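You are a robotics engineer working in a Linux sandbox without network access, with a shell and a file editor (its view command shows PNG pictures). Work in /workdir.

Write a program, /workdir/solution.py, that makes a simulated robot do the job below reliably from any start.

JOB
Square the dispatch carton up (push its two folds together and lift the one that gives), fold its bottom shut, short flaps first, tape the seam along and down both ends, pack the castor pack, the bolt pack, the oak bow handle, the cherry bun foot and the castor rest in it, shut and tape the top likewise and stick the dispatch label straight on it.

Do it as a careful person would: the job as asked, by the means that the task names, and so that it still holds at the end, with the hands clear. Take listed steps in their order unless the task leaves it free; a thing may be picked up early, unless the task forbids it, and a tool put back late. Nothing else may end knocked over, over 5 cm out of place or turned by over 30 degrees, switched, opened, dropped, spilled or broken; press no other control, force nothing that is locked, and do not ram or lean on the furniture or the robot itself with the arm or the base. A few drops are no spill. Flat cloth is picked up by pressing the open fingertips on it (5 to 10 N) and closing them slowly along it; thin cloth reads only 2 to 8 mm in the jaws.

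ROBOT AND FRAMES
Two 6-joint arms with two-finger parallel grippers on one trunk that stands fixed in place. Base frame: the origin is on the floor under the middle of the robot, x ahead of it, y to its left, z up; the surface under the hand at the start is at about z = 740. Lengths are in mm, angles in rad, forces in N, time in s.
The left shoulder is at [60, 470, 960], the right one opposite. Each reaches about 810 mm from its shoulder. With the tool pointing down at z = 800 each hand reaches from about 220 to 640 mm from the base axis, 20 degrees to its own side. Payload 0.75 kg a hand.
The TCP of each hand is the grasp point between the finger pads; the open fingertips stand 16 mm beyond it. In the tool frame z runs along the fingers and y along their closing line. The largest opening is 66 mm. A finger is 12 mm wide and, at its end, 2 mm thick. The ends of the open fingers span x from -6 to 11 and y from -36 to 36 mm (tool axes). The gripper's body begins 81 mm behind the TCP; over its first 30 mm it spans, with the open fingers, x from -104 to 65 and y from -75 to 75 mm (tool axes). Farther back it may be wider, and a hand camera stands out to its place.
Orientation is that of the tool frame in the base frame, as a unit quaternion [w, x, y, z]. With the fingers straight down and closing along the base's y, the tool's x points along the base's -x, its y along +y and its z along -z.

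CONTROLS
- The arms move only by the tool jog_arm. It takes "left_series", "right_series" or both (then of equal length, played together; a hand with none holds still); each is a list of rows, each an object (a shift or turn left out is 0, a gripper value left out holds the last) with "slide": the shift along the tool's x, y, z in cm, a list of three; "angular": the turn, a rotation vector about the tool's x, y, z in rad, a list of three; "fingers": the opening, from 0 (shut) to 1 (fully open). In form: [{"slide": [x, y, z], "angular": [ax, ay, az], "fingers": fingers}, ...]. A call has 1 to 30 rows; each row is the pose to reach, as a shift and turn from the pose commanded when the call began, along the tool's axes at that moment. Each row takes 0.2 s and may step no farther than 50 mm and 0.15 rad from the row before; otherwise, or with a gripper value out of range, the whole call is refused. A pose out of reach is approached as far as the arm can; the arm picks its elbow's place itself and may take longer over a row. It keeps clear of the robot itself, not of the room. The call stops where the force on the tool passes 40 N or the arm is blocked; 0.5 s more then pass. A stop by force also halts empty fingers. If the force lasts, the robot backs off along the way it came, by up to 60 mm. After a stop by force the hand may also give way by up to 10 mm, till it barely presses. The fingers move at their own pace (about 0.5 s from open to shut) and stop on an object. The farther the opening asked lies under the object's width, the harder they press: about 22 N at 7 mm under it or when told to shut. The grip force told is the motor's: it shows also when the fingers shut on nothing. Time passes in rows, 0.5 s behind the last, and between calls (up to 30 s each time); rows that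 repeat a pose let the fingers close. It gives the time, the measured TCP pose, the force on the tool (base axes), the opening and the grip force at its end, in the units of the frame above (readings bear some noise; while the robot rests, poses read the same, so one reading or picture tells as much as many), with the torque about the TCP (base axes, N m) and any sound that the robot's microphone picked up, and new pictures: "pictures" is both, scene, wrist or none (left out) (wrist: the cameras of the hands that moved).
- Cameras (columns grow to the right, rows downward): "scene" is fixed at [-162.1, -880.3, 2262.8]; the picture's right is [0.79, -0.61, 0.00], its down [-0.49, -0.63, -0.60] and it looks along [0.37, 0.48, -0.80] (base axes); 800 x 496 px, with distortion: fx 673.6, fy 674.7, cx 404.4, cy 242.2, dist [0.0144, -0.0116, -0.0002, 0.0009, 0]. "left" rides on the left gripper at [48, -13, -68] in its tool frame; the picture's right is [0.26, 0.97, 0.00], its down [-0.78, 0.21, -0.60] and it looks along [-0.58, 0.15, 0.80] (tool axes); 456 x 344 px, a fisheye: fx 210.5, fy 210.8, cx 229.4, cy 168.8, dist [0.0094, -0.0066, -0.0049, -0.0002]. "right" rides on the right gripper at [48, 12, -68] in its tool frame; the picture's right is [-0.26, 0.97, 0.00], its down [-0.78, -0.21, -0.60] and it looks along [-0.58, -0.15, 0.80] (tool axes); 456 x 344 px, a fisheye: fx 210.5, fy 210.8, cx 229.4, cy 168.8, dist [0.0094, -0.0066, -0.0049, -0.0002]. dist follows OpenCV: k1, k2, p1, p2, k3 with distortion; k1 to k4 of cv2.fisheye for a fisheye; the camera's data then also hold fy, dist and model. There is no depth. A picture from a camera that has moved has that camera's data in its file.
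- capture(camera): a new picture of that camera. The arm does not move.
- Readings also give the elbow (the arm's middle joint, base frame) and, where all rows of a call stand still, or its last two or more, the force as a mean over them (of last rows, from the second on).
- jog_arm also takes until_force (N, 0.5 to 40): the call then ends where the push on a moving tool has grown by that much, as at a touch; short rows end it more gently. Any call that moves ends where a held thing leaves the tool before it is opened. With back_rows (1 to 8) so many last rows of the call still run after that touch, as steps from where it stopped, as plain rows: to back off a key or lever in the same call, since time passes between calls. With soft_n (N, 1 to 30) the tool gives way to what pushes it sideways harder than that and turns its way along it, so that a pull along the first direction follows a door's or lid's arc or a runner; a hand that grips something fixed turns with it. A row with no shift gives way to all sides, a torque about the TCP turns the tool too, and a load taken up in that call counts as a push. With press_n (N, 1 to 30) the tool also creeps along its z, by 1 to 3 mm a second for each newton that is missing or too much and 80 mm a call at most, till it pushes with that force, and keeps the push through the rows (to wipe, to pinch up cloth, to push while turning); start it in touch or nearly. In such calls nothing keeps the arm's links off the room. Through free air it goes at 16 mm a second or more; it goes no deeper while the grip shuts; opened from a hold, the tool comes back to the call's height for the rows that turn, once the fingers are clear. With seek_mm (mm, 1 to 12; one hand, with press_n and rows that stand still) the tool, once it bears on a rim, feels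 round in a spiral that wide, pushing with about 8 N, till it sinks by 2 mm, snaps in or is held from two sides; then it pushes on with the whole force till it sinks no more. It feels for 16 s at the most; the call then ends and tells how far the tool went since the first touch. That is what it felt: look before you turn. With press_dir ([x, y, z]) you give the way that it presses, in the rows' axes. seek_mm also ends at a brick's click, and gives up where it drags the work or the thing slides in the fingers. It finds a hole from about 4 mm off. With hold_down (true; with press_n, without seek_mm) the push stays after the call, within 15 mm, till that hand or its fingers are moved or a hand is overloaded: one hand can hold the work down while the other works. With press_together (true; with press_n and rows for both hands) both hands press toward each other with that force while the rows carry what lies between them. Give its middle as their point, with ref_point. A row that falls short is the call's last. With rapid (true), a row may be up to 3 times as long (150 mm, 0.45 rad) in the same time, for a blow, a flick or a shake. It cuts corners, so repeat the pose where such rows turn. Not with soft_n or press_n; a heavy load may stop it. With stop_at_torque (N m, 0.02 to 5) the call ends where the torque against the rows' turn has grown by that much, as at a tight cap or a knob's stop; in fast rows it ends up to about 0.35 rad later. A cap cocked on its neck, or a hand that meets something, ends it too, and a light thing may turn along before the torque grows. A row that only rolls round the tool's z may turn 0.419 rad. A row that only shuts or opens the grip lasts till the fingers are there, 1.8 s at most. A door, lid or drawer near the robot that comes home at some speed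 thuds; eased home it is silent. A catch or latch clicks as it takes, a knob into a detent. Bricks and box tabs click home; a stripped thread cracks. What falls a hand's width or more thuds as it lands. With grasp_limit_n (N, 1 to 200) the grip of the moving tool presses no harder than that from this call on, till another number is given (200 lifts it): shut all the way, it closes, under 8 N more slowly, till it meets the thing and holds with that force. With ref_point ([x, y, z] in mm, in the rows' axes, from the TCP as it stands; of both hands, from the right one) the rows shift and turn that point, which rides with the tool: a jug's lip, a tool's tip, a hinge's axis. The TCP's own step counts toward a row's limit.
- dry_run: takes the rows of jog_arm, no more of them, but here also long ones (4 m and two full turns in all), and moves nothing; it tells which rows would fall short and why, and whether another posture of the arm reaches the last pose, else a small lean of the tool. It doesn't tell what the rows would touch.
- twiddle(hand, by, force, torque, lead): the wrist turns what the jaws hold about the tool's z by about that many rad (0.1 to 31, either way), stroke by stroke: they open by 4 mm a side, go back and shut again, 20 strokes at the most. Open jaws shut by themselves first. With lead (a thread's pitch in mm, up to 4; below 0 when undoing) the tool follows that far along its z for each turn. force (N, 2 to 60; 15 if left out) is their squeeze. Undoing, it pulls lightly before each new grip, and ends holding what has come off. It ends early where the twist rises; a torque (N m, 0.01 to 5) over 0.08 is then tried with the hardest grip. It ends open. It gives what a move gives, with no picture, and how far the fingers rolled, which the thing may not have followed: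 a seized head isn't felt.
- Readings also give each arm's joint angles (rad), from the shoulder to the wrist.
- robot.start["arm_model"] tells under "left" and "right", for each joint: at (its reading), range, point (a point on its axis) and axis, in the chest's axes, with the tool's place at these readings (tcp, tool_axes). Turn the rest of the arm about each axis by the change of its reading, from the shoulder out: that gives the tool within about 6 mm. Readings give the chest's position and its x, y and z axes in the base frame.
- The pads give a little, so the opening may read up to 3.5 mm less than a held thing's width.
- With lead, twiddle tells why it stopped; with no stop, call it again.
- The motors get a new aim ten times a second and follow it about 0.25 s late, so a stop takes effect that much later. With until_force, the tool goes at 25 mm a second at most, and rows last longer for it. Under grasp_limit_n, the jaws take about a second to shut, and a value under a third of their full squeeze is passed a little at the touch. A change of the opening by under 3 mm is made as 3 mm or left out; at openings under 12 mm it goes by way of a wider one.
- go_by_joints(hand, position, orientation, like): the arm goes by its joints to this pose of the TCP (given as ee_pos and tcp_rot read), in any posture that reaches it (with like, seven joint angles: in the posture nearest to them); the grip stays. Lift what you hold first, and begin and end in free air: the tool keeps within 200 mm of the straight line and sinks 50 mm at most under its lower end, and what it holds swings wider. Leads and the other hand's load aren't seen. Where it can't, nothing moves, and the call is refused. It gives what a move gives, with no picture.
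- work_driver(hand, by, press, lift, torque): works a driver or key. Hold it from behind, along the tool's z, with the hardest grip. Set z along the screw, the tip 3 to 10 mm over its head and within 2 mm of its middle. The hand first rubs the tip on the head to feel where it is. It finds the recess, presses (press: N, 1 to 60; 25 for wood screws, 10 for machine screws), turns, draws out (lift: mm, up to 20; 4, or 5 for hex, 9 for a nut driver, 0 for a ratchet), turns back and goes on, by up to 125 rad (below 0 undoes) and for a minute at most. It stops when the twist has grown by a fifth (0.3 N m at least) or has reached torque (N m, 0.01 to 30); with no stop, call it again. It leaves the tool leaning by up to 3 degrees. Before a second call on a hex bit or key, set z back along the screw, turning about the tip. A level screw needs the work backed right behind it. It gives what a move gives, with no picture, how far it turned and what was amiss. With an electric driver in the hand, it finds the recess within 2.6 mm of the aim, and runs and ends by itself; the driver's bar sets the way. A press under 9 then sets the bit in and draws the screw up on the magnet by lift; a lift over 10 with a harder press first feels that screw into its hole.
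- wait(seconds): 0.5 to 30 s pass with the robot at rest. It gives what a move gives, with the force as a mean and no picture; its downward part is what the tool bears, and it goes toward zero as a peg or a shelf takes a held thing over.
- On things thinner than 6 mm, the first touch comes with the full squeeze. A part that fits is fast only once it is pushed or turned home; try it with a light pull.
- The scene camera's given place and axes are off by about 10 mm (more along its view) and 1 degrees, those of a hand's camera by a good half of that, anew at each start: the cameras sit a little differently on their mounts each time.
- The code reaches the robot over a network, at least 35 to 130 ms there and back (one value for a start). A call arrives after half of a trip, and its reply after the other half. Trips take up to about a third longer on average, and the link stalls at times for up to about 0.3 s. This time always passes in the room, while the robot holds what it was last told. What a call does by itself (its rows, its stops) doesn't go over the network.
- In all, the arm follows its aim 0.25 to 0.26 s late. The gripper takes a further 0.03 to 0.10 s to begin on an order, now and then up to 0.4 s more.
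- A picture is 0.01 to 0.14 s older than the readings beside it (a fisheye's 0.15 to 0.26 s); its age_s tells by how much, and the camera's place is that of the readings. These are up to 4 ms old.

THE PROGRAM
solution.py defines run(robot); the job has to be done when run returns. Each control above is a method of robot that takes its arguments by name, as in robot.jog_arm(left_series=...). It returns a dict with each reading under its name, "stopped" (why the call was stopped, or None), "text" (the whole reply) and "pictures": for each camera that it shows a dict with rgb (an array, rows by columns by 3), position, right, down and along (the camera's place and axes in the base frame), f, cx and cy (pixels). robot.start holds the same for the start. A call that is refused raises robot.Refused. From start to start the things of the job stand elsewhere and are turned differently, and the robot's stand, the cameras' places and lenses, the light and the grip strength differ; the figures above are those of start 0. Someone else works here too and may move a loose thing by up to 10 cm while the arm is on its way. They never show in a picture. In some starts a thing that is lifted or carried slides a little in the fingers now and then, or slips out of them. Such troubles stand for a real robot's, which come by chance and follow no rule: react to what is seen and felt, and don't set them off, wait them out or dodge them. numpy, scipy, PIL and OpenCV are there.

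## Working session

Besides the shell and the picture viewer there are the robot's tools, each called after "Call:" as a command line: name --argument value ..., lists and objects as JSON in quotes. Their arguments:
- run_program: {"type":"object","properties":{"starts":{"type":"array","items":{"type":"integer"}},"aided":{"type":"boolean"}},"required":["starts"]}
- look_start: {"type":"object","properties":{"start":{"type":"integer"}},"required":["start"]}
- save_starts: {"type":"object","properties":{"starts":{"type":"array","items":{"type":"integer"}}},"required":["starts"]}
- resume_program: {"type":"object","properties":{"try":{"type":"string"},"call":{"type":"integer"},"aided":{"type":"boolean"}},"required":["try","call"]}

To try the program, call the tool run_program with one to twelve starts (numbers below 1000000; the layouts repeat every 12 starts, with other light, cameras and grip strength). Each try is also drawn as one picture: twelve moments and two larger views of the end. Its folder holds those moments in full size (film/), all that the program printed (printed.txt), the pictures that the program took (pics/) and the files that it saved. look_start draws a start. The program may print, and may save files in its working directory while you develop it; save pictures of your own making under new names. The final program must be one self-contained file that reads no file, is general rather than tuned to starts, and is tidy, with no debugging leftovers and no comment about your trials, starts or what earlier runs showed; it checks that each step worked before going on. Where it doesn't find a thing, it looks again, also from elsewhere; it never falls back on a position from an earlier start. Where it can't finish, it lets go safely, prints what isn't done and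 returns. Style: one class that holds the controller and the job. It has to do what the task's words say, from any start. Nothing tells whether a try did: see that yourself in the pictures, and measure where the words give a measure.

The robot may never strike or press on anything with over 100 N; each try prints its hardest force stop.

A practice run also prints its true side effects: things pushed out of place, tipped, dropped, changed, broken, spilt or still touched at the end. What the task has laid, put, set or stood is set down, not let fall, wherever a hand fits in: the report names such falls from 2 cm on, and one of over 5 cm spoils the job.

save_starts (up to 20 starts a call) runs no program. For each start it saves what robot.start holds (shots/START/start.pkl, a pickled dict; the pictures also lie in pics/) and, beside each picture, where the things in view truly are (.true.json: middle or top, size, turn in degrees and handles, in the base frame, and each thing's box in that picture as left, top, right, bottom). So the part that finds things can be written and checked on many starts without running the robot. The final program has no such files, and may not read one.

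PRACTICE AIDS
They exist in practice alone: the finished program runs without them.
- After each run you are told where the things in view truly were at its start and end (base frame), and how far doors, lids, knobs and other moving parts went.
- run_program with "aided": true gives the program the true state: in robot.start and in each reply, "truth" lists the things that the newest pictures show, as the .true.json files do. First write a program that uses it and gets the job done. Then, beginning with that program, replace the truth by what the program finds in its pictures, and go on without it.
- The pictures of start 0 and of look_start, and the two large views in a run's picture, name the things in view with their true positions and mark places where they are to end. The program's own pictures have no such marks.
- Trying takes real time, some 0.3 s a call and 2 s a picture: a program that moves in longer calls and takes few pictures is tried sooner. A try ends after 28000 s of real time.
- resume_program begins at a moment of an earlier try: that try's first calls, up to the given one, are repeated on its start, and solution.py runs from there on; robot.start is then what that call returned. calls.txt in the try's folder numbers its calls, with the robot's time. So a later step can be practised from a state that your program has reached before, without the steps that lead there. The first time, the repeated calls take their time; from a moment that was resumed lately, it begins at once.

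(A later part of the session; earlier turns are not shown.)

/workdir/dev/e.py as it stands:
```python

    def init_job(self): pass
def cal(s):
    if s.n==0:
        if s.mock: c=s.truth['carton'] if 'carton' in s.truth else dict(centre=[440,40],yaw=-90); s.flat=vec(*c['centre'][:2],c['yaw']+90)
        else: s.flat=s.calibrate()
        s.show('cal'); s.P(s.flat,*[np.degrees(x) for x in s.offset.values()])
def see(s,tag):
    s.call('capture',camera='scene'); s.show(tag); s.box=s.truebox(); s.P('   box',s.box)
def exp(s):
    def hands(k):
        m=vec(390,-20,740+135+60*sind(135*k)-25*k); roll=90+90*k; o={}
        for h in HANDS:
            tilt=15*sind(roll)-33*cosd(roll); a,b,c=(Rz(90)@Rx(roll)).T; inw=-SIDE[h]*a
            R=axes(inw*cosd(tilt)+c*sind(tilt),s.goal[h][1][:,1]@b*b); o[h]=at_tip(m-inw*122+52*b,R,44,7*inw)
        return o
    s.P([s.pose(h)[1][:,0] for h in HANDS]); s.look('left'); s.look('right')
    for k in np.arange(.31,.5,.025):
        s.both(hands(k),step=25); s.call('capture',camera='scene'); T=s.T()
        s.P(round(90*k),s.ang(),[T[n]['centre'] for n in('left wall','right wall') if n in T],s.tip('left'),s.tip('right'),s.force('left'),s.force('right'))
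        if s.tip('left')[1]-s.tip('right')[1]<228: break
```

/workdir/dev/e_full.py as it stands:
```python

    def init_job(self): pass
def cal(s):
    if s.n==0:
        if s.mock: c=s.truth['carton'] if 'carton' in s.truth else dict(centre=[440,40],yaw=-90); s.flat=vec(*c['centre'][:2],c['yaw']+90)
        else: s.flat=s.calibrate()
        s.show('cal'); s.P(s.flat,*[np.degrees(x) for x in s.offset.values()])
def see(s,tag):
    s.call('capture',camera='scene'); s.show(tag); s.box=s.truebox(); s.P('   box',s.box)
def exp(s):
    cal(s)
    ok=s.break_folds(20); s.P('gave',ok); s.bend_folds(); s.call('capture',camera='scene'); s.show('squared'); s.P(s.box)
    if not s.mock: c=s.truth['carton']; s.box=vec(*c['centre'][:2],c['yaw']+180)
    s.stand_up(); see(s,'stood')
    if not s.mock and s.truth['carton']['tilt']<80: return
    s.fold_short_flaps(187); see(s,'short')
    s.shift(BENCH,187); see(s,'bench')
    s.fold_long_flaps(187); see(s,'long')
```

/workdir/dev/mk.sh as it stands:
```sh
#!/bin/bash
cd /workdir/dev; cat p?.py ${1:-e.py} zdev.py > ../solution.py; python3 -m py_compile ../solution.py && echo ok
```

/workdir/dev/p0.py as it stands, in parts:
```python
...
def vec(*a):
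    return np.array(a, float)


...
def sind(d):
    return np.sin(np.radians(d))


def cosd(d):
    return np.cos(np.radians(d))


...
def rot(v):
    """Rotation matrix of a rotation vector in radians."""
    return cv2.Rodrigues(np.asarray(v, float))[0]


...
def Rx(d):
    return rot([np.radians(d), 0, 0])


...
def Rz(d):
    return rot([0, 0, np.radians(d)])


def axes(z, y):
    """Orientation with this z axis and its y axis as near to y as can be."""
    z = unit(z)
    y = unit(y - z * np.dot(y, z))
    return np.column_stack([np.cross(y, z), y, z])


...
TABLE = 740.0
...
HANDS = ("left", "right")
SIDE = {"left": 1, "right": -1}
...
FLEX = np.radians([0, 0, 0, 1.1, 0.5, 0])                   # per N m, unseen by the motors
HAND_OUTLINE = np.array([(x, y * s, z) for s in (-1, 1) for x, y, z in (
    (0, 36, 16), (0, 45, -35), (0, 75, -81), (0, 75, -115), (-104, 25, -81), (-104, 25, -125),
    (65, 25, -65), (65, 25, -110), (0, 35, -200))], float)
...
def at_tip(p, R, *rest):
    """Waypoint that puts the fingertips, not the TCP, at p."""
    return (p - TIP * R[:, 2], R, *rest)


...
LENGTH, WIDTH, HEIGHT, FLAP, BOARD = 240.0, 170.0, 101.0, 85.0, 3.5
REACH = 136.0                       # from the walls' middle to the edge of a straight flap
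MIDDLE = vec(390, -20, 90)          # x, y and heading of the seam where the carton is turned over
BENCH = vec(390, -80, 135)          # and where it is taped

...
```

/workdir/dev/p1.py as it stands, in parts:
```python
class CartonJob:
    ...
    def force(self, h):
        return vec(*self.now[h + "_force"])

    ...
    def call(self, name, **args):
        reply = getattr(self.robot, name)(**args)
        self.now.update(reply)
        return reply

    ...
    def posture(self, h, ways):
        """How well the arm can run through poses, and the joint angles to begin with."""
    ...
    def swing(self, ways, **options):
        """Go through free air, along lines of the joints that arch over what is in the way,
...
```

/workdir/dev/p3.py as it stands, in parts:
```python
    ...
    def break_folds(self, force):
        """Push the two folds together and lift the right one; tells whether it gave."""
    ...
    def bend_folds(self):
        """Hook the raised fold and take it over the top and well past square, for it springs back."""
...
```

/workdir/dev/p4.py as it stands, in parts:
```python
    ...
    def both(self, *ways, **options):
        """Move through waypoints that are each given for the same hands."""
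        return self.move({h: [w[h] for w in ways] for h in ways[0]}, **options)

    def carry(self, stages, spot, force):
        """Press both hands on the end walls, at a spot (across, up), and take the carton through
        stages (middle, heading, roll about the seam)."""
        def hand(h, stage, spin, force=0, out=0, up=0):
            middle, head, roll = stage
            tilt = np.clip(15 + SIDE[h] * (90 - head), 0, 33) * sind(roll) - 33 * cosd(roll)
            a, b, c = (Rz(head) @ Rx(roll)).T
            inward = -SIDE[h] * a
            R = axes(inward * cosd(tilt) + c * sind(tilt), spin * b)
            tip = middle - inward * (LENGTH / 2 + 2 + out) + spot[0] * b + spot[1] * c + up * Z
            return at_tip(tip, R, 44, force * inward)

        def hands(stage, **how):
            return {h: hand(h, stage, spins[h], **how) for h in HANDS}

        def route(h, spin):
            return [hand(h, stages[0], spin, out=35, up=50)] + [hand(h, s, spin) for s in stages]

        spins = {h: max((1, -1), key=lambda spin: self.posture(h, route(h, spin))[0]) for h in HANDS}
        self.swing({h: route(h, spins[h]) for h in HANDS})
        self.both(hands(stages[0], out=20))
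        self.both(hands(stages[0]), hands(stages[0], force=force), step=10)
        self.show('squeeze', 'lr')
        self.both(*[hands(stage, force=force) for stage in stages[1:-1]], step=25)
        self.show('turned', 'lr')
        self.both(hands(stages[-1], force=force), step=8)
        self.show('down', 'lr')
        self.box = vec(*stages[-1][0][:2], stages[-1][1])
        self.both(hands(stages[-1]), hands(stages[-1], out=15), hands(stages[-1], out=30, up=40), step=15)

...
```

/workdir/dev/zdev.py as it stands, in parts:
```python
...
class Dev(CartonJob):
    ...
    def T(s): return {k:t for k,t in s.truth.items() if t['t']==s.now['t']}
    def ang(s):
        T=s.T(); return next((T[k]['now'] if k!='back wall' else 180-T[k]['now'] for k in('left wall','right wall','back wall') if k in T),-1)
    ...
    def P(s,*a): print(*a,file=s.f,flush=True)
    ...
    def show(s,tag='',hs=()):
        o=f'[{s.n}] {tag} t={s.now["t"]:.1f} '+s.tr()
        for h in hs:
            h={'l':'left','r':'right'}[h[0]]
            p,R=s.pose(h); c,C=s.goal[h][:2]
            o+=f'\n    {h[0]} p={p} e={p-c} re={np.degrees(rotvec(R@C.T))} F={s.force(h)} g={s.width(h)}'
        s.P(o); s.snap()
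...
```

```bash
cd /workdir
python3 - <<'E'
p=open('dev/p4.py').read()
a=p.index('        def hand(h, stage'); b=p.index('        self.both(hands(stages[0], out=20))')
p=p[:a]+'''        def hands(stage, force=0, out=0, up=0):
            middle, head, roll = stage
            a, b, c = (Rz(head) @ Rx(roll)).T
            ways = {}
            for h in HANDS:
                inward = -SIDE[h] * a
                tilt = 8 * sind(roll) - (26 + 7 * cosd(roll)) * cosd(roll)
                R = axes(inward * cosd(tilt) + c * sind(tilt), np.cross(c, inward))
                tip = middle - inward * (LENGTH / 2 + 3 + out) + spot[0] * b + spot[1] * c + up * Z
                ways[h] = at_tip(tip, R, 44, force * inward)
            return ways

        self.swing({h: [hands(stages[0], out=35, up=50)[h]] + [hands(s)[h] for s in stages] for h in HANDS})
'''+p[b:]
open('dev/p4.py','w').write(p)
p=open('dev/p0.py').read()
p=p.replace("BENCH = vec(390, -80, 135) ","BENCH = vec(370, -95, 133) ").replace("MIDDLE = vec(390, -20, 90) ","MIDDLE = vec(380, -20, 90) ")
open('dev/p0.py','w').write(p)
p=open('dev/e_full.py').read()
p=p.replace("    ok=s.break_folds(20); s.P('gave',ok); s.bend_folds(); s.call('capture',camera='scene'); s.show('squared'); s.P(s.box)\n","")
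open('dev/e.py','w').write(p)
E
dev/mk.sh && python3 dev/mock.py runs/033_start6 33;  grep mock /tmp/mock/log.txt | cut -c7-
```

```text
ok
Traceback run:871 exp:807 shift:748 carry:724 both:703 move:429 play:865 play:377 Trouble('the left arm cannot turn far enough at [307.  51. 890.]')
real 0 s, sim 118 s

 34 l:[20, 37, 106, 114, 72, -56] m33 r:[8, 36, 107, 102, 82, -54] m34
 35 l:[22, 45, 102, 117, 74, -61] m25 r:[10, 44, 105, 104, 82, -60] m26
 36 l:[25, 46, 100, 119, 72, -61] m24 r:[12, 44, 104, 107, 80, -60] m26
 37 l:[24, 31, 107, 94, 60, 45] m39 r:[18, 29, 111, 91, 64, 43] m41
 38 l:[24, 34, 107, 96, 61, 42] m36 r:[18, 32, 111, 92, 64, 40] m38
 39 l:[20, 27, 110, 90, 63, 47] m44 r:[14, 25, 113, 87, 67, 45] m45
 42 l:[29, 6, 108, 51, 53, -88] m64 r:[24, 3, 112, 51, 56, -93] m66
 43 l:[44, 21, 91, 35, 47, -66] m49 r:[40, 17, 98, 37, 47, -72] m53
 44 l:[45, 25, 89, 24, 49, -58] m45 r:[42, 21, 97, 26, 48, -64] m49
 46 l:[34, 5, 92, 32, 65, -66] m61 r:[29, 2, 97, 33, 67, -71] m59
 49 l:[22, 18, 121, -86, -62, -137] m38 r:[15, 17, 124, 89, 66, 42] m53
 50 l:[24, 27, 121, -80, -61, -146] m29 r:[18, 26, 124, 95, 65, 32] m44
 51 l:[27, 28, 119, -78, -59, -145] m30 r:[21, 26, 122, 98, 63, 33] m44
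```

```bash
cd /workdir; python3 - <<'E'
p=open('dev/p4.py').read()
a=p.index('        def hands(stage, force'); b=p.index('        self.both(hands(stages[0], out=20))')
p=p[:a]+'''        def hand(h, spin, stage, force=0, out=0, up=0):
            middle, head, roll = stage
            a, b, c = (Rz(head) @ Rx(roll)).T
            inward = -SIDE[h] * a
            tilt = 8 * sind(roll) - (26 + 7 * spin * cosd(roll)) * cosd(roll)
            R = axes(inward * cosd(tilt) + c * sind(tilt), spin * np.cross(c, inward))
            tip = middle - inward * (LENGTH / 2 + 3 + out) + spot[0] * b + spot[1] * c + up * Z
            return at_tip(tip, R, 44, force * inward)

        def route(h, spin):
            return [hand(h, spin, stages[0], out=35, up=50)] + [hand(h, spin, stage) for stage in stages]

        def merit(h, spin):
            lowest = min((p + HAND_OUTLINE[4:] @ R.T)[:, 2].min() for p, R, *_ in route(h, spin))
            return self.posture(h, route(h, spin))[0] + min(0, lowest - TABLE - 55) / 100

        def hands(stage, **how):
            return {h: hand(h, spins[h], stage, **how) for h in HANDS}

        spins = {h: max((1, -1), key=lambda spin: merit(h, spin)) for h in HANDS}
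        self.swing({h: route(h, spins[h]) for h in HANDS})
'''+p[b:]
p=p.replace("HAND_OUTLINE[4:]","HAND_OUTLINE")
open('dev/p4.py','w').write(p)
E
dev/mk.sh && python3 dev/mock.py runs/033_start6 33;  grep mock /tmp/mock/log.txt | cut -c7- | tail -12
```

```text
ok
real 1 s, sim 135 s
 46 l:[34, 5, 92, 32, 65, -66] m61 r:[29, 2, 97, 33, 67, -71] m59
 49 l:[25, 13, 118, -103, -51, 62] m54 r:[19, 11, 121, 74, 55, -121] m54
 50 l:[27, 21, 118, -95, -48, 52] m49 r:[21, 19, 122, 82, 52, -131] m44
 51 l:[30, 22, 116, -94, -47, 53] m48 r:[25, 20, 120, 83, 50, -130] m45
 52 l:[73, 19, 118, 63, -25, -46] m51 r:[16, 48, 65, 49, 98, -124] m22
 53 l:[73, 20, 119, 61, -25, -43] m50 r:[16, 49, 65, 49, 97, -124] m21
 54 l:[76, 11, 123, 73, -25, -55] m55 r:[14, 49, 57, 49, 105, -120] m21
 56 l:[59, 22, 68, -8, 56, 15] m48 r:[26, -9, 106, 28, 70, -68] m56
 57 l:[59, 22, 76, -9, 47, 16] m48 r:[26, -7, 114, 30, 62, -73] m64
 58 r:[30, 11, 105, 33, 52, -76] m59 l:[66, 28, 78, -17, 42, 28] m42
 59 l:[66, 29, 79, -17, 40, 29] m41
 60 r:[26, -8, 112, 29, 64, -72] m62
```

Call:
resume_program --try "033_start6" --call 33 --aided true

```text
start 6: the program ran to its end; ended at 85 s after 7 calls; force stops 0; side effects: spares carton is still touched; spares carton front bottom is still touched; picture: runs/035_start6/film.png
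truly, at the start (base frame, mm): dispatch carton middle [490.0, 40.0, 742.0], turned -90.0 degrees; castor pack middle [709.0, 243.0, 757.0], turned -111.0 degrees; dispatch carton inside top [445.0, 40.0, 828.0], turned -90.0 degrees; bolt pack middle [554.0, 308.0, 755.0], turned 55.0 degrees; oak bow handle middle [440.0, 267.0, 755.0], turned -149.0 degrees; cherry bun foot middle [407.0, 397.0, 759.0], turned -148.0 degrees; castor rest middle [327.0, 278.0, 749.0], turned -41.0 degrees; dispatch label middle [575.0, -490.0, 815.0], turned -90.0 degrees; dispatch carton back bottom flap middle [396.0, -130.0, 752.0], turned to 0.0 degrees (shut 90.0, open 0.0); dispatch carton front bottom flap middle [396.0, 40.0, 742.0], turned to 0.0 degrees (shut 90.0, open 0.0); dispatch carton left bottom flap middle [400.0, 75.0, 749.0], turned to 0.0 degrees (shut 90.0, open 0.0); dispatch carton back wall middle [490.0, -130.0, 752.0], turned to 178.0 degrees (shut 90.0, open 0.0); dispatch carton left wall middle [490.0, 75.0, 749.0], turned to 2.0 degrees (shut 90.0, open 0.0); dispatch carton left top flap middle [580.0, 75.0, 749.0], turned to 0.0 degrees (shut 90.0, open 0.0); dispatch carton back top flap middle [584.0, -130.0, 752.0], turned to 0.0 degrees (shut 90.0, open 0.0); dispatch carton front top flap middle [584.0, 40.0, 742.0], turned to 0.0 degrees (shut 90.0, open 0.0)
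truly, at the end (base frame, mm): dispatch carton middle [275.0, -19.0, 800.0], turned -57.0 degrees; castor pack middle [709.0, 243.0, 757.0], turned -111.0 degrees; dispatch carton inside top [269.0, -43.0, 894.0], turned -57.0 degrees; bolt pack middle [554.0, 308.0, 755.0], turned 55.0 degrees; oak bow handle middle [440.0, 267.0, 755.0], turned -149.0 degrees; cherry bun foot middle [407.0, 397.0, 759.0], turned -148.0 degrees; castor rest middle [327.0, 278.0, 749.0], turned -41.0 degrees; dispatch label middle [575.0, -490.0, 815.0], turned -90.0 degrees; dispatch carton right wall middle [382.0, -141.0, 849.0], turned to 71.1 degrees (shut 90.0, open 0.0); dispatch carton right bottom flap middle [313.0, -192.0, 875.0], turned to -0.0 degrees (shut 90.0, open 0.0); dispatch carton left top flap middle [322.0, 111.0, 869.0], turned to -0.3 degrees (shut 90.0, open 0.0); dispatch carton right top flap middle [452.0, -90.0, 824.0], turned to 0.2 degrees (shut 90.0, open 0.0); dispatch carton back wall middle [360.0, -62.0, 945.0], turned to 108.9 degrees (shut 90.0, open 0.0); dispatch carton back top flap middle [432.0, -9.0, 917.0], turned to 1.6 degrees (shut 90.0, open 0.0); dispatch carton back bottom flap middle [287.0, -115.0, 971.0], turned to 0.0 degrees (shut 90.0, open 0.0); dispatch carton front top flap middle [348.0, 34.0, 774.0], turned to 1.5 degrees (shut 90.0, open 0.0)
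truly, parts that move: dispatch carton back bottom flap turns from 90 (shut) to 0 (open) degrees: 0 at the start, 0 to 0 on the way, 0 at the end; dispatch carton front bottom flap turns from 90 (shut) to 0 (open) degrees: 0 at the start, 0 to 0.6 on the way, 0.6 at the end; dispatch carton left bottom flap turns from 90 (shut) to 0 (open) degrees: 0 at the start, 0 to 0 on the way, -0 at the end; dispatch carton back wall turns from 90 (shut) to 0 (open) degrees: 178 at the start, 45 to 178 on the way, 108.9 at the end; dispatch carton left wall turns from 90 (shut) to 0 (open) degrees: 2 at the start, 2 to 135 on the way, 70.8 at the end; dispatch carton left top flap turns from 90 (shut) to 0 (open) degrees: 0 at the start, -0.3 to 0 on the way, -0.3 at the end; dispatch carton back top flap turns from 90 (shut) to 0 (open) degrees: 0 at the start, 0 to 3.3 on the way, 1.6 at the end; dispatch carton front top flap turns from 90 (shut) to 0 (open) degrees: 0 at the start, 0 to 4.9 on the way, 1.5 at the end
```

```bash
cd /workdir; cut -c1-200 $(dev/L)/log.txt | head -44
```

```text
resumed 33 0.6
[36] squeeze t=77.4 C[485, -61, 742] y-91 t0 a=89 
    l p=[485.9  81.7 877.9] e=[1.7 0.9 0.9] re=[0.1 0.2 0.3] F=[-1.6  9.3  2.1] g=43.9
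    r p=[ 481.1 -197.3  877. ] e=[ 1.8 -0.6  0. ] re=[ 0.2  0.  -0.2] F=[-3.4 -8.7  3. ] g=43.9
[37] turned t=81.9 C[279, -17, 809] y-52 t32 a=66.5 ft=4 
    l p=[422.  104.1 901.8] e=[-10.  -14.    4.2] re=[-0.5 -0.3 -1.8] F=[-1.6  0.8  1.3] g=43.9
    r p=[ 420.4 -144.7  898.5] e=[-11.6  13.5   0.9] re=[ 0.4 -0.2  2. ] F=[-2.5 -0.8  0.5] g=43.9
[38] down t=83.1 C[278, -17, 810] y-52 t33 a=60.5 bat=3 ft=5 
    l p=[425.9 103.9 887.1] e=[ -6.1 -14.2   6.9] re=[-1.  -0.6 -1.4] F=[-0.2  0.7  2.9] g=43.9
    r p=[ 424.1 -146.2  881.3] e=[-7.9 11.9  1.1] re=[0.3 0.1 1.7] F=[-1.8 -1.6  0.2] g=43.9
[40] stood t=84.9 C[275, -19, 800] y-57 t20 a=70.8 
   box [317.5 -40.5 123. ]
real 17 s, sim 85 s
```

```bash
cd /workdir
cp dev/e.py dev/e_full.py; python3 - <<'E'
p=open('dev/e.py').read()
p=p[:p.index('def exp(s)')]+'''def exp(s):
    def hands(F,up,d,b0=52):
        a,b,c=(Rz(89)@Rx(90)).T; o={}
        for h in HANDS:
            inw=-SIDE[h]*a; o[h]=at_tip(vec(484,-58,825)-inw*123+b0*b+(up-SIDE[h]*d)*Z,s.goal[h][1],44,F*inw)
        return o
    def sh(t):
        s.call('capture',camera='scene'); T=s.T()
        s.P(t,s.ang(),[(vec(*T[h+' wall']['centre'])-s.tip(h)) for h in HANDS if h+' wall' in T],s.tip('left')[2]-s.tip('right')[2],s.force('left'),s.force('right'))
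        return s.tip('left')[1]-s.tip('right')[1]<222
    sh('0'); s.both(hands(16,0,0),hands(16,70,0),step=10); sh('up')
    for d in (6,12,18,24,30,40,50):
        s.both(hands(16,70,d),step=6)
        if sh(d): break
'''
open('dev/e.py','w').write(p)
E
dev/mk.sh && python3 dev/mock.py runs/035_start6 36
```

```text
ok
real 0 s, sim 80 s
```

Call:
resume_program --try "035_start6" --call 36 --aided true

```text
start 6: the program ran to its end; ended at 87 s after 17 calls; force stops 0; side effects: spares carton right is still touched; spares carton left is still touched; picture: runs/036_start6/film.png
truly, at the start (base frame, mm): dispatch carton middle [490.0, 40.0, 742.0], turned -90.0 degrees; castor pack middle [709.0, 243.0, 757.0], turned -111.0 degrees; dispatch carton inside top [445.0, 40.0, 828.0], turned -90.0 degrees; bolt pack middle [554.0, 308.0, 755.0], turned 55.0 degrees; oak bow handle middle [440.0, 267.0, 755.0], turned -149.0 degrees; cherry bun foot middle [407.0, 397.0, 759.0], turned -148.0 degrees; castor rest middle [327.0, 278.0, 749.0], turned -41.0 degrees; dispatch label middle [575.0, -490.0, 815.0], turned -90.0 degrees; dispatch carton back bottom flap middle [396.0, -130.0, 752.0], turned to 0.0 degrees (shut 90.0, open 0.0); dispatch carton front bottom flap middle [396.0, 40.0, 742.0], turned to 0.0 degrees (shut 90.0, open 0.0); dispatch carton left bottom flap middle [400.0, 75.0, 749.0], turned to 0.0 degrees (shut 90.0, open 0.0); dispatch carton back wall middle [490.0, -130.0, 752.0], turned to 178.0 degrees (shut 90.0, open 0.0); dispatch carton left wall middle [490.0, 75.0, 749.0], turned to 2.0 degrees (shut 90.0, open 0.0); dispatch carton left top flap middle [580.0, 75.0, 749.0], turned to 0.0 degrees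 (shut 90.0, open 0.0); dispatch carton back top flap middle [584.0, -130.0, 752.0], turned to 0.0 degrees (shut 90.0, open 0.0); dispatch carton front top flap middle [584.0, 40.0, 742.0], turned to 0.0 degrees (shut 90.0, open 0.0)
truly, at the end (base frame, mm): dispatch carton middle [469.0, -63.0, 811.0], turned -88.0 degrees; castor pack middle [709.0, 243.0, 757.0], turned -111.0 degrees; dispatch carton inside top [423.0, -21.0, 886.0], turned -88.0 degrees; bolt pack middle [554.0, 308.0, 755.0], turned 55.0 degrees; oak bow handle middle [440.0, 267.0, 755.0], turned -149.0 degrees; cherry bun foot middle [407.0, 397.0, 759.0], turned -148.0 degrees; castor rest middle [327.0, 278.0, 749.0], turned -41.0 degrees; dispatch carton right wall middle [474.0, -168.0, 958.0], turned to 59.3 degrees (shut 90.0, open 0.0); dispatch carton left wall middle [465.0, 43.0, 837.0], turned to 59.3 degrees (shut 90.0, open 0.0); dispatch carton left top flap middle [555.0, 47.0, 837.0], turned to -0.0 degrees (shut 90.0, open 0.0); dispatch carton right bottom flap middle [384.0, -171.0, 958.0], turned to -0.0 degrees (shut 90.0, open 0.0); dispatch carton right top flap middle [563.0, -164.0, 958.0], turned to 0.2 degrees (shut 90.0, open 0.0); dispatch carton left bottom flap middle [375.0, 40.0, 838.0], turned to -0.0 degrees (shut 90.0, open 0.0); dispatch carton back wall middle [470.0, -62.0, 984.0], turned to 120.7 degrees (shut 90.0, open 0.0); dispatch carton back bottom flap middle [376.0, -65.0, 985.0], turned to 0.0 degrees (shut 90.0, open 0.0); dispatch carton back top flap middle [563.0, -58.0, 984.0], turned to 0.0 degrees (shut 90.0, open 0.0)
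truly, parts that move: dispatch carton back bottom flap turns from 90 (shut) to 0 (open) degrees: 0 at the start, 0 to 0 on the way, 0 at the end; dispatch carton front bottom flap turns from 90 (shut) to 0 (open) degrees: 0 at the start, 0 to 0 on the way, 0 at the end; dispatch carton left bottom flap turns from 90 (shut) to 0 (open) degrees: 0 at the start, 0 to 0 on the way, -0 at the end; dispatch carton back wall turns from 90 (shut) to 0 (open) degrees: 178 at the start, 86.3 to 178 on the way, 120.7 at the end; dispatch carton left wall turns from 90 (shut) to 0 (open) degrees: 2 at the start, 2 to 93.7 on the way, 59.3 at the end; dispatch carton left top flap turns from 90 (shut) to 0 (open) degrees: 0 at the start, 0 to 0 on the way, -0 at the end; dispatch carton back top flap turns from 90 (shut) to 0 (open) degrees: 0 at the start, 0 to 0 on the way, 0 at the end; dispatch carton front top flap turns from 90 (shut) to 0 (open) degrees: 0 at the start, 0 to 0 on the way, 0 at the end
```

```bash
cd /workdir; cut -c1-200 $(dev/L)/log.txt | sed 's/array//g' | head -44
```

```text
resumed 36 0.6
0 89.0 [([ -0.8,  -5.6, -48.9]), ([ -0.8,  -2.7, -48.2])] 0.7446584075086093 [-2.4  9.1  1.9] [-3.  -8.9  2.5]
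up 87.8 [([ -0.8,  -3.9, -48.8]), ([ -0.6,  -2.6, -47.6])] -5.779640161983707 [ 4.4 17.1 -3.5] [  2.4 -18.7  -1.8]
6 85.1 [([ -0.3,  -4.3, -49.5]), ([ -0.3,  -2.1, -47.8])] -16.32950177387852 [-0.6 17.1 -0.5] [  1.9 -16.1  -1.2]
12 81.6 [([ -0.4,  -4.3, -49.3]), ([ -0.4,  -2.3, -46.5])] -30.243087236467886 [ 0.  16.8 -1. ] [  1.2 -15.2   0.2]
18 78.2 [([ -0.8,  -4.5, -48.9]), ([  0.2,  -2.7, -47. ])] -43.17508155585392 [-1.7 16.4 -2. ] [  0.9 -15.3   0.5]
24 74.3 [([  0.3,  -4.7, -49.2]), ([  0.5,  -1.6, -46.3])] -58.07977286679443 [-1.3 15.7 -2.4] [  0.8 -14.5   1.2]
30 71.0 [([ -0. ,  -4.5, -49.6]), ([  0.1,  -2.3, -46.3])] -71.67939335489893 [-0.4 15.1 -2.5] [ -0.1 -13.6   2.7]
40 65.3 [([ -0.3,  -4.7, -50.1]), ([  0.5,  -2.1, -46.5])] -94.40041315988219 [-2.3 13.  -3.8] [  0.2 -11.9   2.3]
50 59.3 [([ -0.1,  -5.1, -49.6]), ([  1. ,  -2.5, -46.6])] -117.96494372463644 [-2.6 11.4 -3.9] [  0.5 -10.5   2.8]
real 26 s, sim 87 s
```

```bash
cd /workdir
python3 - <<'E'
p=open('dev/e.py').read()
p=p[:p.index('    def hands(F,up,d')]+'''    R0={h:s.goal[h][1] for h in HANDS}
    def hands(F,up,roll):
        a,b,c=(Rz(89)@Rx(90+roll)).T; o={}
        for h in HANDS:
            inw=-SIDE[h]*a; o[h]=at_tip(vec(484-min(up,70),-58,825)-inw*123+52*b+up*Z,rot(a*np.radians(roll))@R0[h],44,F*inw)
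        return o
    def sh(t):
        s.call('capture',camera='scene'); T=s.T(); b=s.goal['left'][1][:,1]; b=b*np.sign(b@vec(1,0,1))
        s.P(t,s.ang(),[(vec(*T[h+' wall']['centre'])-s.tip(h)+49*b) for h in HANDS if h+' wall' in T],s.force('left'),s.force('right'))
        return s.tip('left')[1]-s.tip('right')[1]<222
    s.both(hands(7,0,0),hands(7,70,0),step=20); sh('up')
    for up,roll in ((100,0),(130,0),(160,0),(100,0),(100,15),(100,30),(100,40),(100,50),(100,70),(100,90)):
        s.both(hands(7,up,roll),step=20)
        if sh((up,roll)): break
'''
open('dev/e.py','w').write(p)
E
dev/mk.sh && python3 dev/mock.py runs/035_start6 36
```

```text
ok
real 0 s, sim 80 s
```

Call:
resume_program --try "035_start6" --call 36 --aided true

```text
start 6: the program ran to its end; ended at 92 s after 22 calls; force stops 0; side effects: spares carton right is still touched; spares carton left is still touched; picture: runs/037_start6/film.png
truly, at the start (base frame, mm): dispatch carton middle [490.0, 40.0, 742.0], turned -90.0 degrees; castor pack middle [709.0, 243.0, 757.0], turned -111.0 degrees; dispatch carton inside top [445.0, 40.0, 828.0], turned -90.0 degrees; bolt pack middle [554.0, 308.0, 755.0], turned 55.0 degrees; oak bow handle middle [440.0, 267.0, 755.0], turned -149.0 degrees; cherry bun foot middle [407.0, 397.0, 759.0], turned -148.0 degrees; castor rest middle [327.0, 278.0, 749.0], turned -41.0 degrees; dispatch label middle [575.0, -490.0, 815.0], turned -90.0 degrees; dispatch carton back bottom flap middle [396.0, -130.0, 752.0], turned to 0.0 degrees (shut 90.0, open 0.0); dispatch carton front bottom flap middle [396.0, 40.0, 742.0], turned to 0.0 degrees (shut 90.0, open 0.0); dispatch carton left bottom flap middle [400.0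, 75.0, 749.0], turned to 0.0 degrees (shut 90.0, open 0.0); dispatch carton back wall middle [490.0, -130.0, 752.0], turned to 178.0 degrees (shut 90.0, open 0.0); dispatch carton left wall middle [490.0, 75.0, 749.0], turned to 2.0 degrees (shut 90.0, open 0.0); dispatch carton left top flap middle [580.0, 75.0, 749.0], turned to 0.0 degrees (shut 90.0, open 0.0); dispatch carton back top flap middle [584.0, -130.0, 752.0], turned to 0.0 degrees (shut 90.0, open 0.0); dispatch carton front top flap middle [584.0, 40.0, 742.0], turned to 0.0 degrees (shut 90.0, open 0.0)
truly, at the end (base frame, mm): dispatch carton middle [334.0, -58.0, 931.0], turned -91.0 degrees; castor pack middle [709.0, 243.0, 757.0], turned -111.0 degrees; bolt pack middle [554.0, 308.0, 755.0], turned 55.0 degrees; oak bow handle middle [440.0, 267.0, 755.0], turned -149.0 degrees; cherry bun foot middle [407.0, 397.0, 759.0], turned -148.0 degrees; castor rest middle [327.0, 278.0, 749.0], turned -41.0 degrees; dispatch carton right wall middle [419.0, -183.0, 928.0], turned to 89.1 degrees (shut 90.0, open 0.0); dispatch carton left wall middle [424.0, 61.0, 935.0], turned to 89.1 degrees (shut 90.0, open 0.0); dispatch carton left top flap middle [424.0, 63.0, 845.0], turned to -0.0 degrees (shut 90.0, open 0.0); dispatch carton right top flap middle [419.0, -180.0, 838.0], turned to 0.2 degrees (shut 90.0, open 0.0); dispatch carton right bottom flap middle [418.0, -185.0, 1018.0], turned to -0.0 degrees (shut 90.0, open 0.0); dispatch carton left bottom flap middle [423.0, 58.0, 1024.0], turned to -0.0 degrees (shut 90.0, open 0.0); dispatch carton back wall middle [508.0, -64.0, 932.0], turned to 90.9 degrees (shut 90.0, open 0.0); dispatch carton back top flap middle [509.0, -61.0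, 838.0], turned to 0.0 degrees (shut 90.0, open 0.0); dispatch carton back bottom flap middle [507.0, -66.0, 1026.0], turned to 0.0 degrees (shut 90.0, open 0.0); dispatch carton front top flap middle [335.0, -55.0, 837.0], turned to 0.4 degrees (shut 90.0, open 0.0)
truly, parts that move: dispatch carton back bottom flap turns from 90 (shut) to 0 (open) degrees: 0 at the start, 0 to 0 on the way, 0 at the end; dispatch carton front bottom flap turns from 90 (shut) to 0 (open) degrees: 0 at the start, 0 to 0 on the way, 0 at the end; dispatch carton left bottom flap turns from 90 (shut) to 0 (open) degrees: 0 at the start, 0 to 0 on the way, -0 at the end; dispatch carton back wall turns from 90 (shut) to 0 (open) degrees: 178 at the start, 86.3 to 178 on the way, 90.9 at the end; dispatch carton left wall turns from 90 (shut) to 0 (open) degrees: 2 at the start, 2 to 93.7 on the way, 89.1 at the end; dispatch carton left top flap turns from 90 (shut) to 0 (open) degrees: 0 at the start, 0 to 0 on the way, -0 at the end; dispatch carton back top flap turns from 90 (shut) to 0 (open) degrees: 0 at the start, 0 to 0 on the way, 0 at the end; dispatch carton front top flap turns from 90 (shut) to 0 (open) degrees: 0 at the start, 0 to 0.4 on the way, 0.4 at the end
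```

```bash
cd /workdir; cut -c1-200 $(dev/L)/log.txt | sed 's/array//g' | head -44
```

```text
resumed 36 0.6
up 88.3 [([ 0.4, -4.9,  0. ]), ([ 0.1, -1.5,  1.9])] [ 3.5  5.8 -2.8] [ 2.5 -7.3 -2.2]
(100, 0) 87.8 [([-0.2, -4.8,  0.3]), ([ 0.8, -0.8,  2.5])] [ 0.5  8.4 -2.8] [ 0.3 -8.5 -2. ]
(130, 0) 87.9 [([ 0.3, -4.7,  0.2]), ([ 0.5, -1.6,  3. ])] [ 0.7  9.5 -2.8] [-1.5 -9.3 -1.5]
(160, 0) 87.5 [([ 0.7, -3.9, -0.4]), ([ 1. , -1. ,  3.5])] [ 0.6  8.  -3. ] [-0.1 -8.2 -2.9]
(100, 0) 88.9 [([-0.1, -4.8, -0.2]), ([ 1.1, -0.7,  2.3])] [1.5 7.6 0.1] [ 0.1 -8.   0.7]
(100, 15) 89.0 [([-0.2, -5.4,  1.6]), ([ 1.2, -1.2,  3.2])] [-1.9 10.5  0.2] [-3.  -8.5  0. ]
(100, 30) 89.0 [([ 0.3, -4.5,  3.6]), ([ 1.9, -1.4,  3.5])] [-1.3  9.3 -1.1] [-2.7 -9.8  0.4]
(100, 40) 89.1 [([ 0.5, -5.1,  4.5]), ([ 1.6, -1.4,  4.1])] [-2.5  9.9  0.1] [-2.8 -9.5 -0.2]
(100, 50) 89.2 [([ 1.4, -5.2,  5.6]), ([ 2.4, -1. ,  4.1])] [-2.9 10.  -0.6] [-3.1 -9.5  0.6]
(100, 70) 89.3 [([ 2.7, -4.5,  7.4]), ([ 2.4, -2.1,  4.5])] [-1.6 10.7  0.3] [-2.7 -8.7 -0.4]
(100, 90) 89.1 [([ 5. , -4.5,  9.2]), ([ 3.7, -2.1,  4. ])] [-1.7  9.5  0. ] [-2.1 -9.   0.2]
real 33 s, sim 92 s
```

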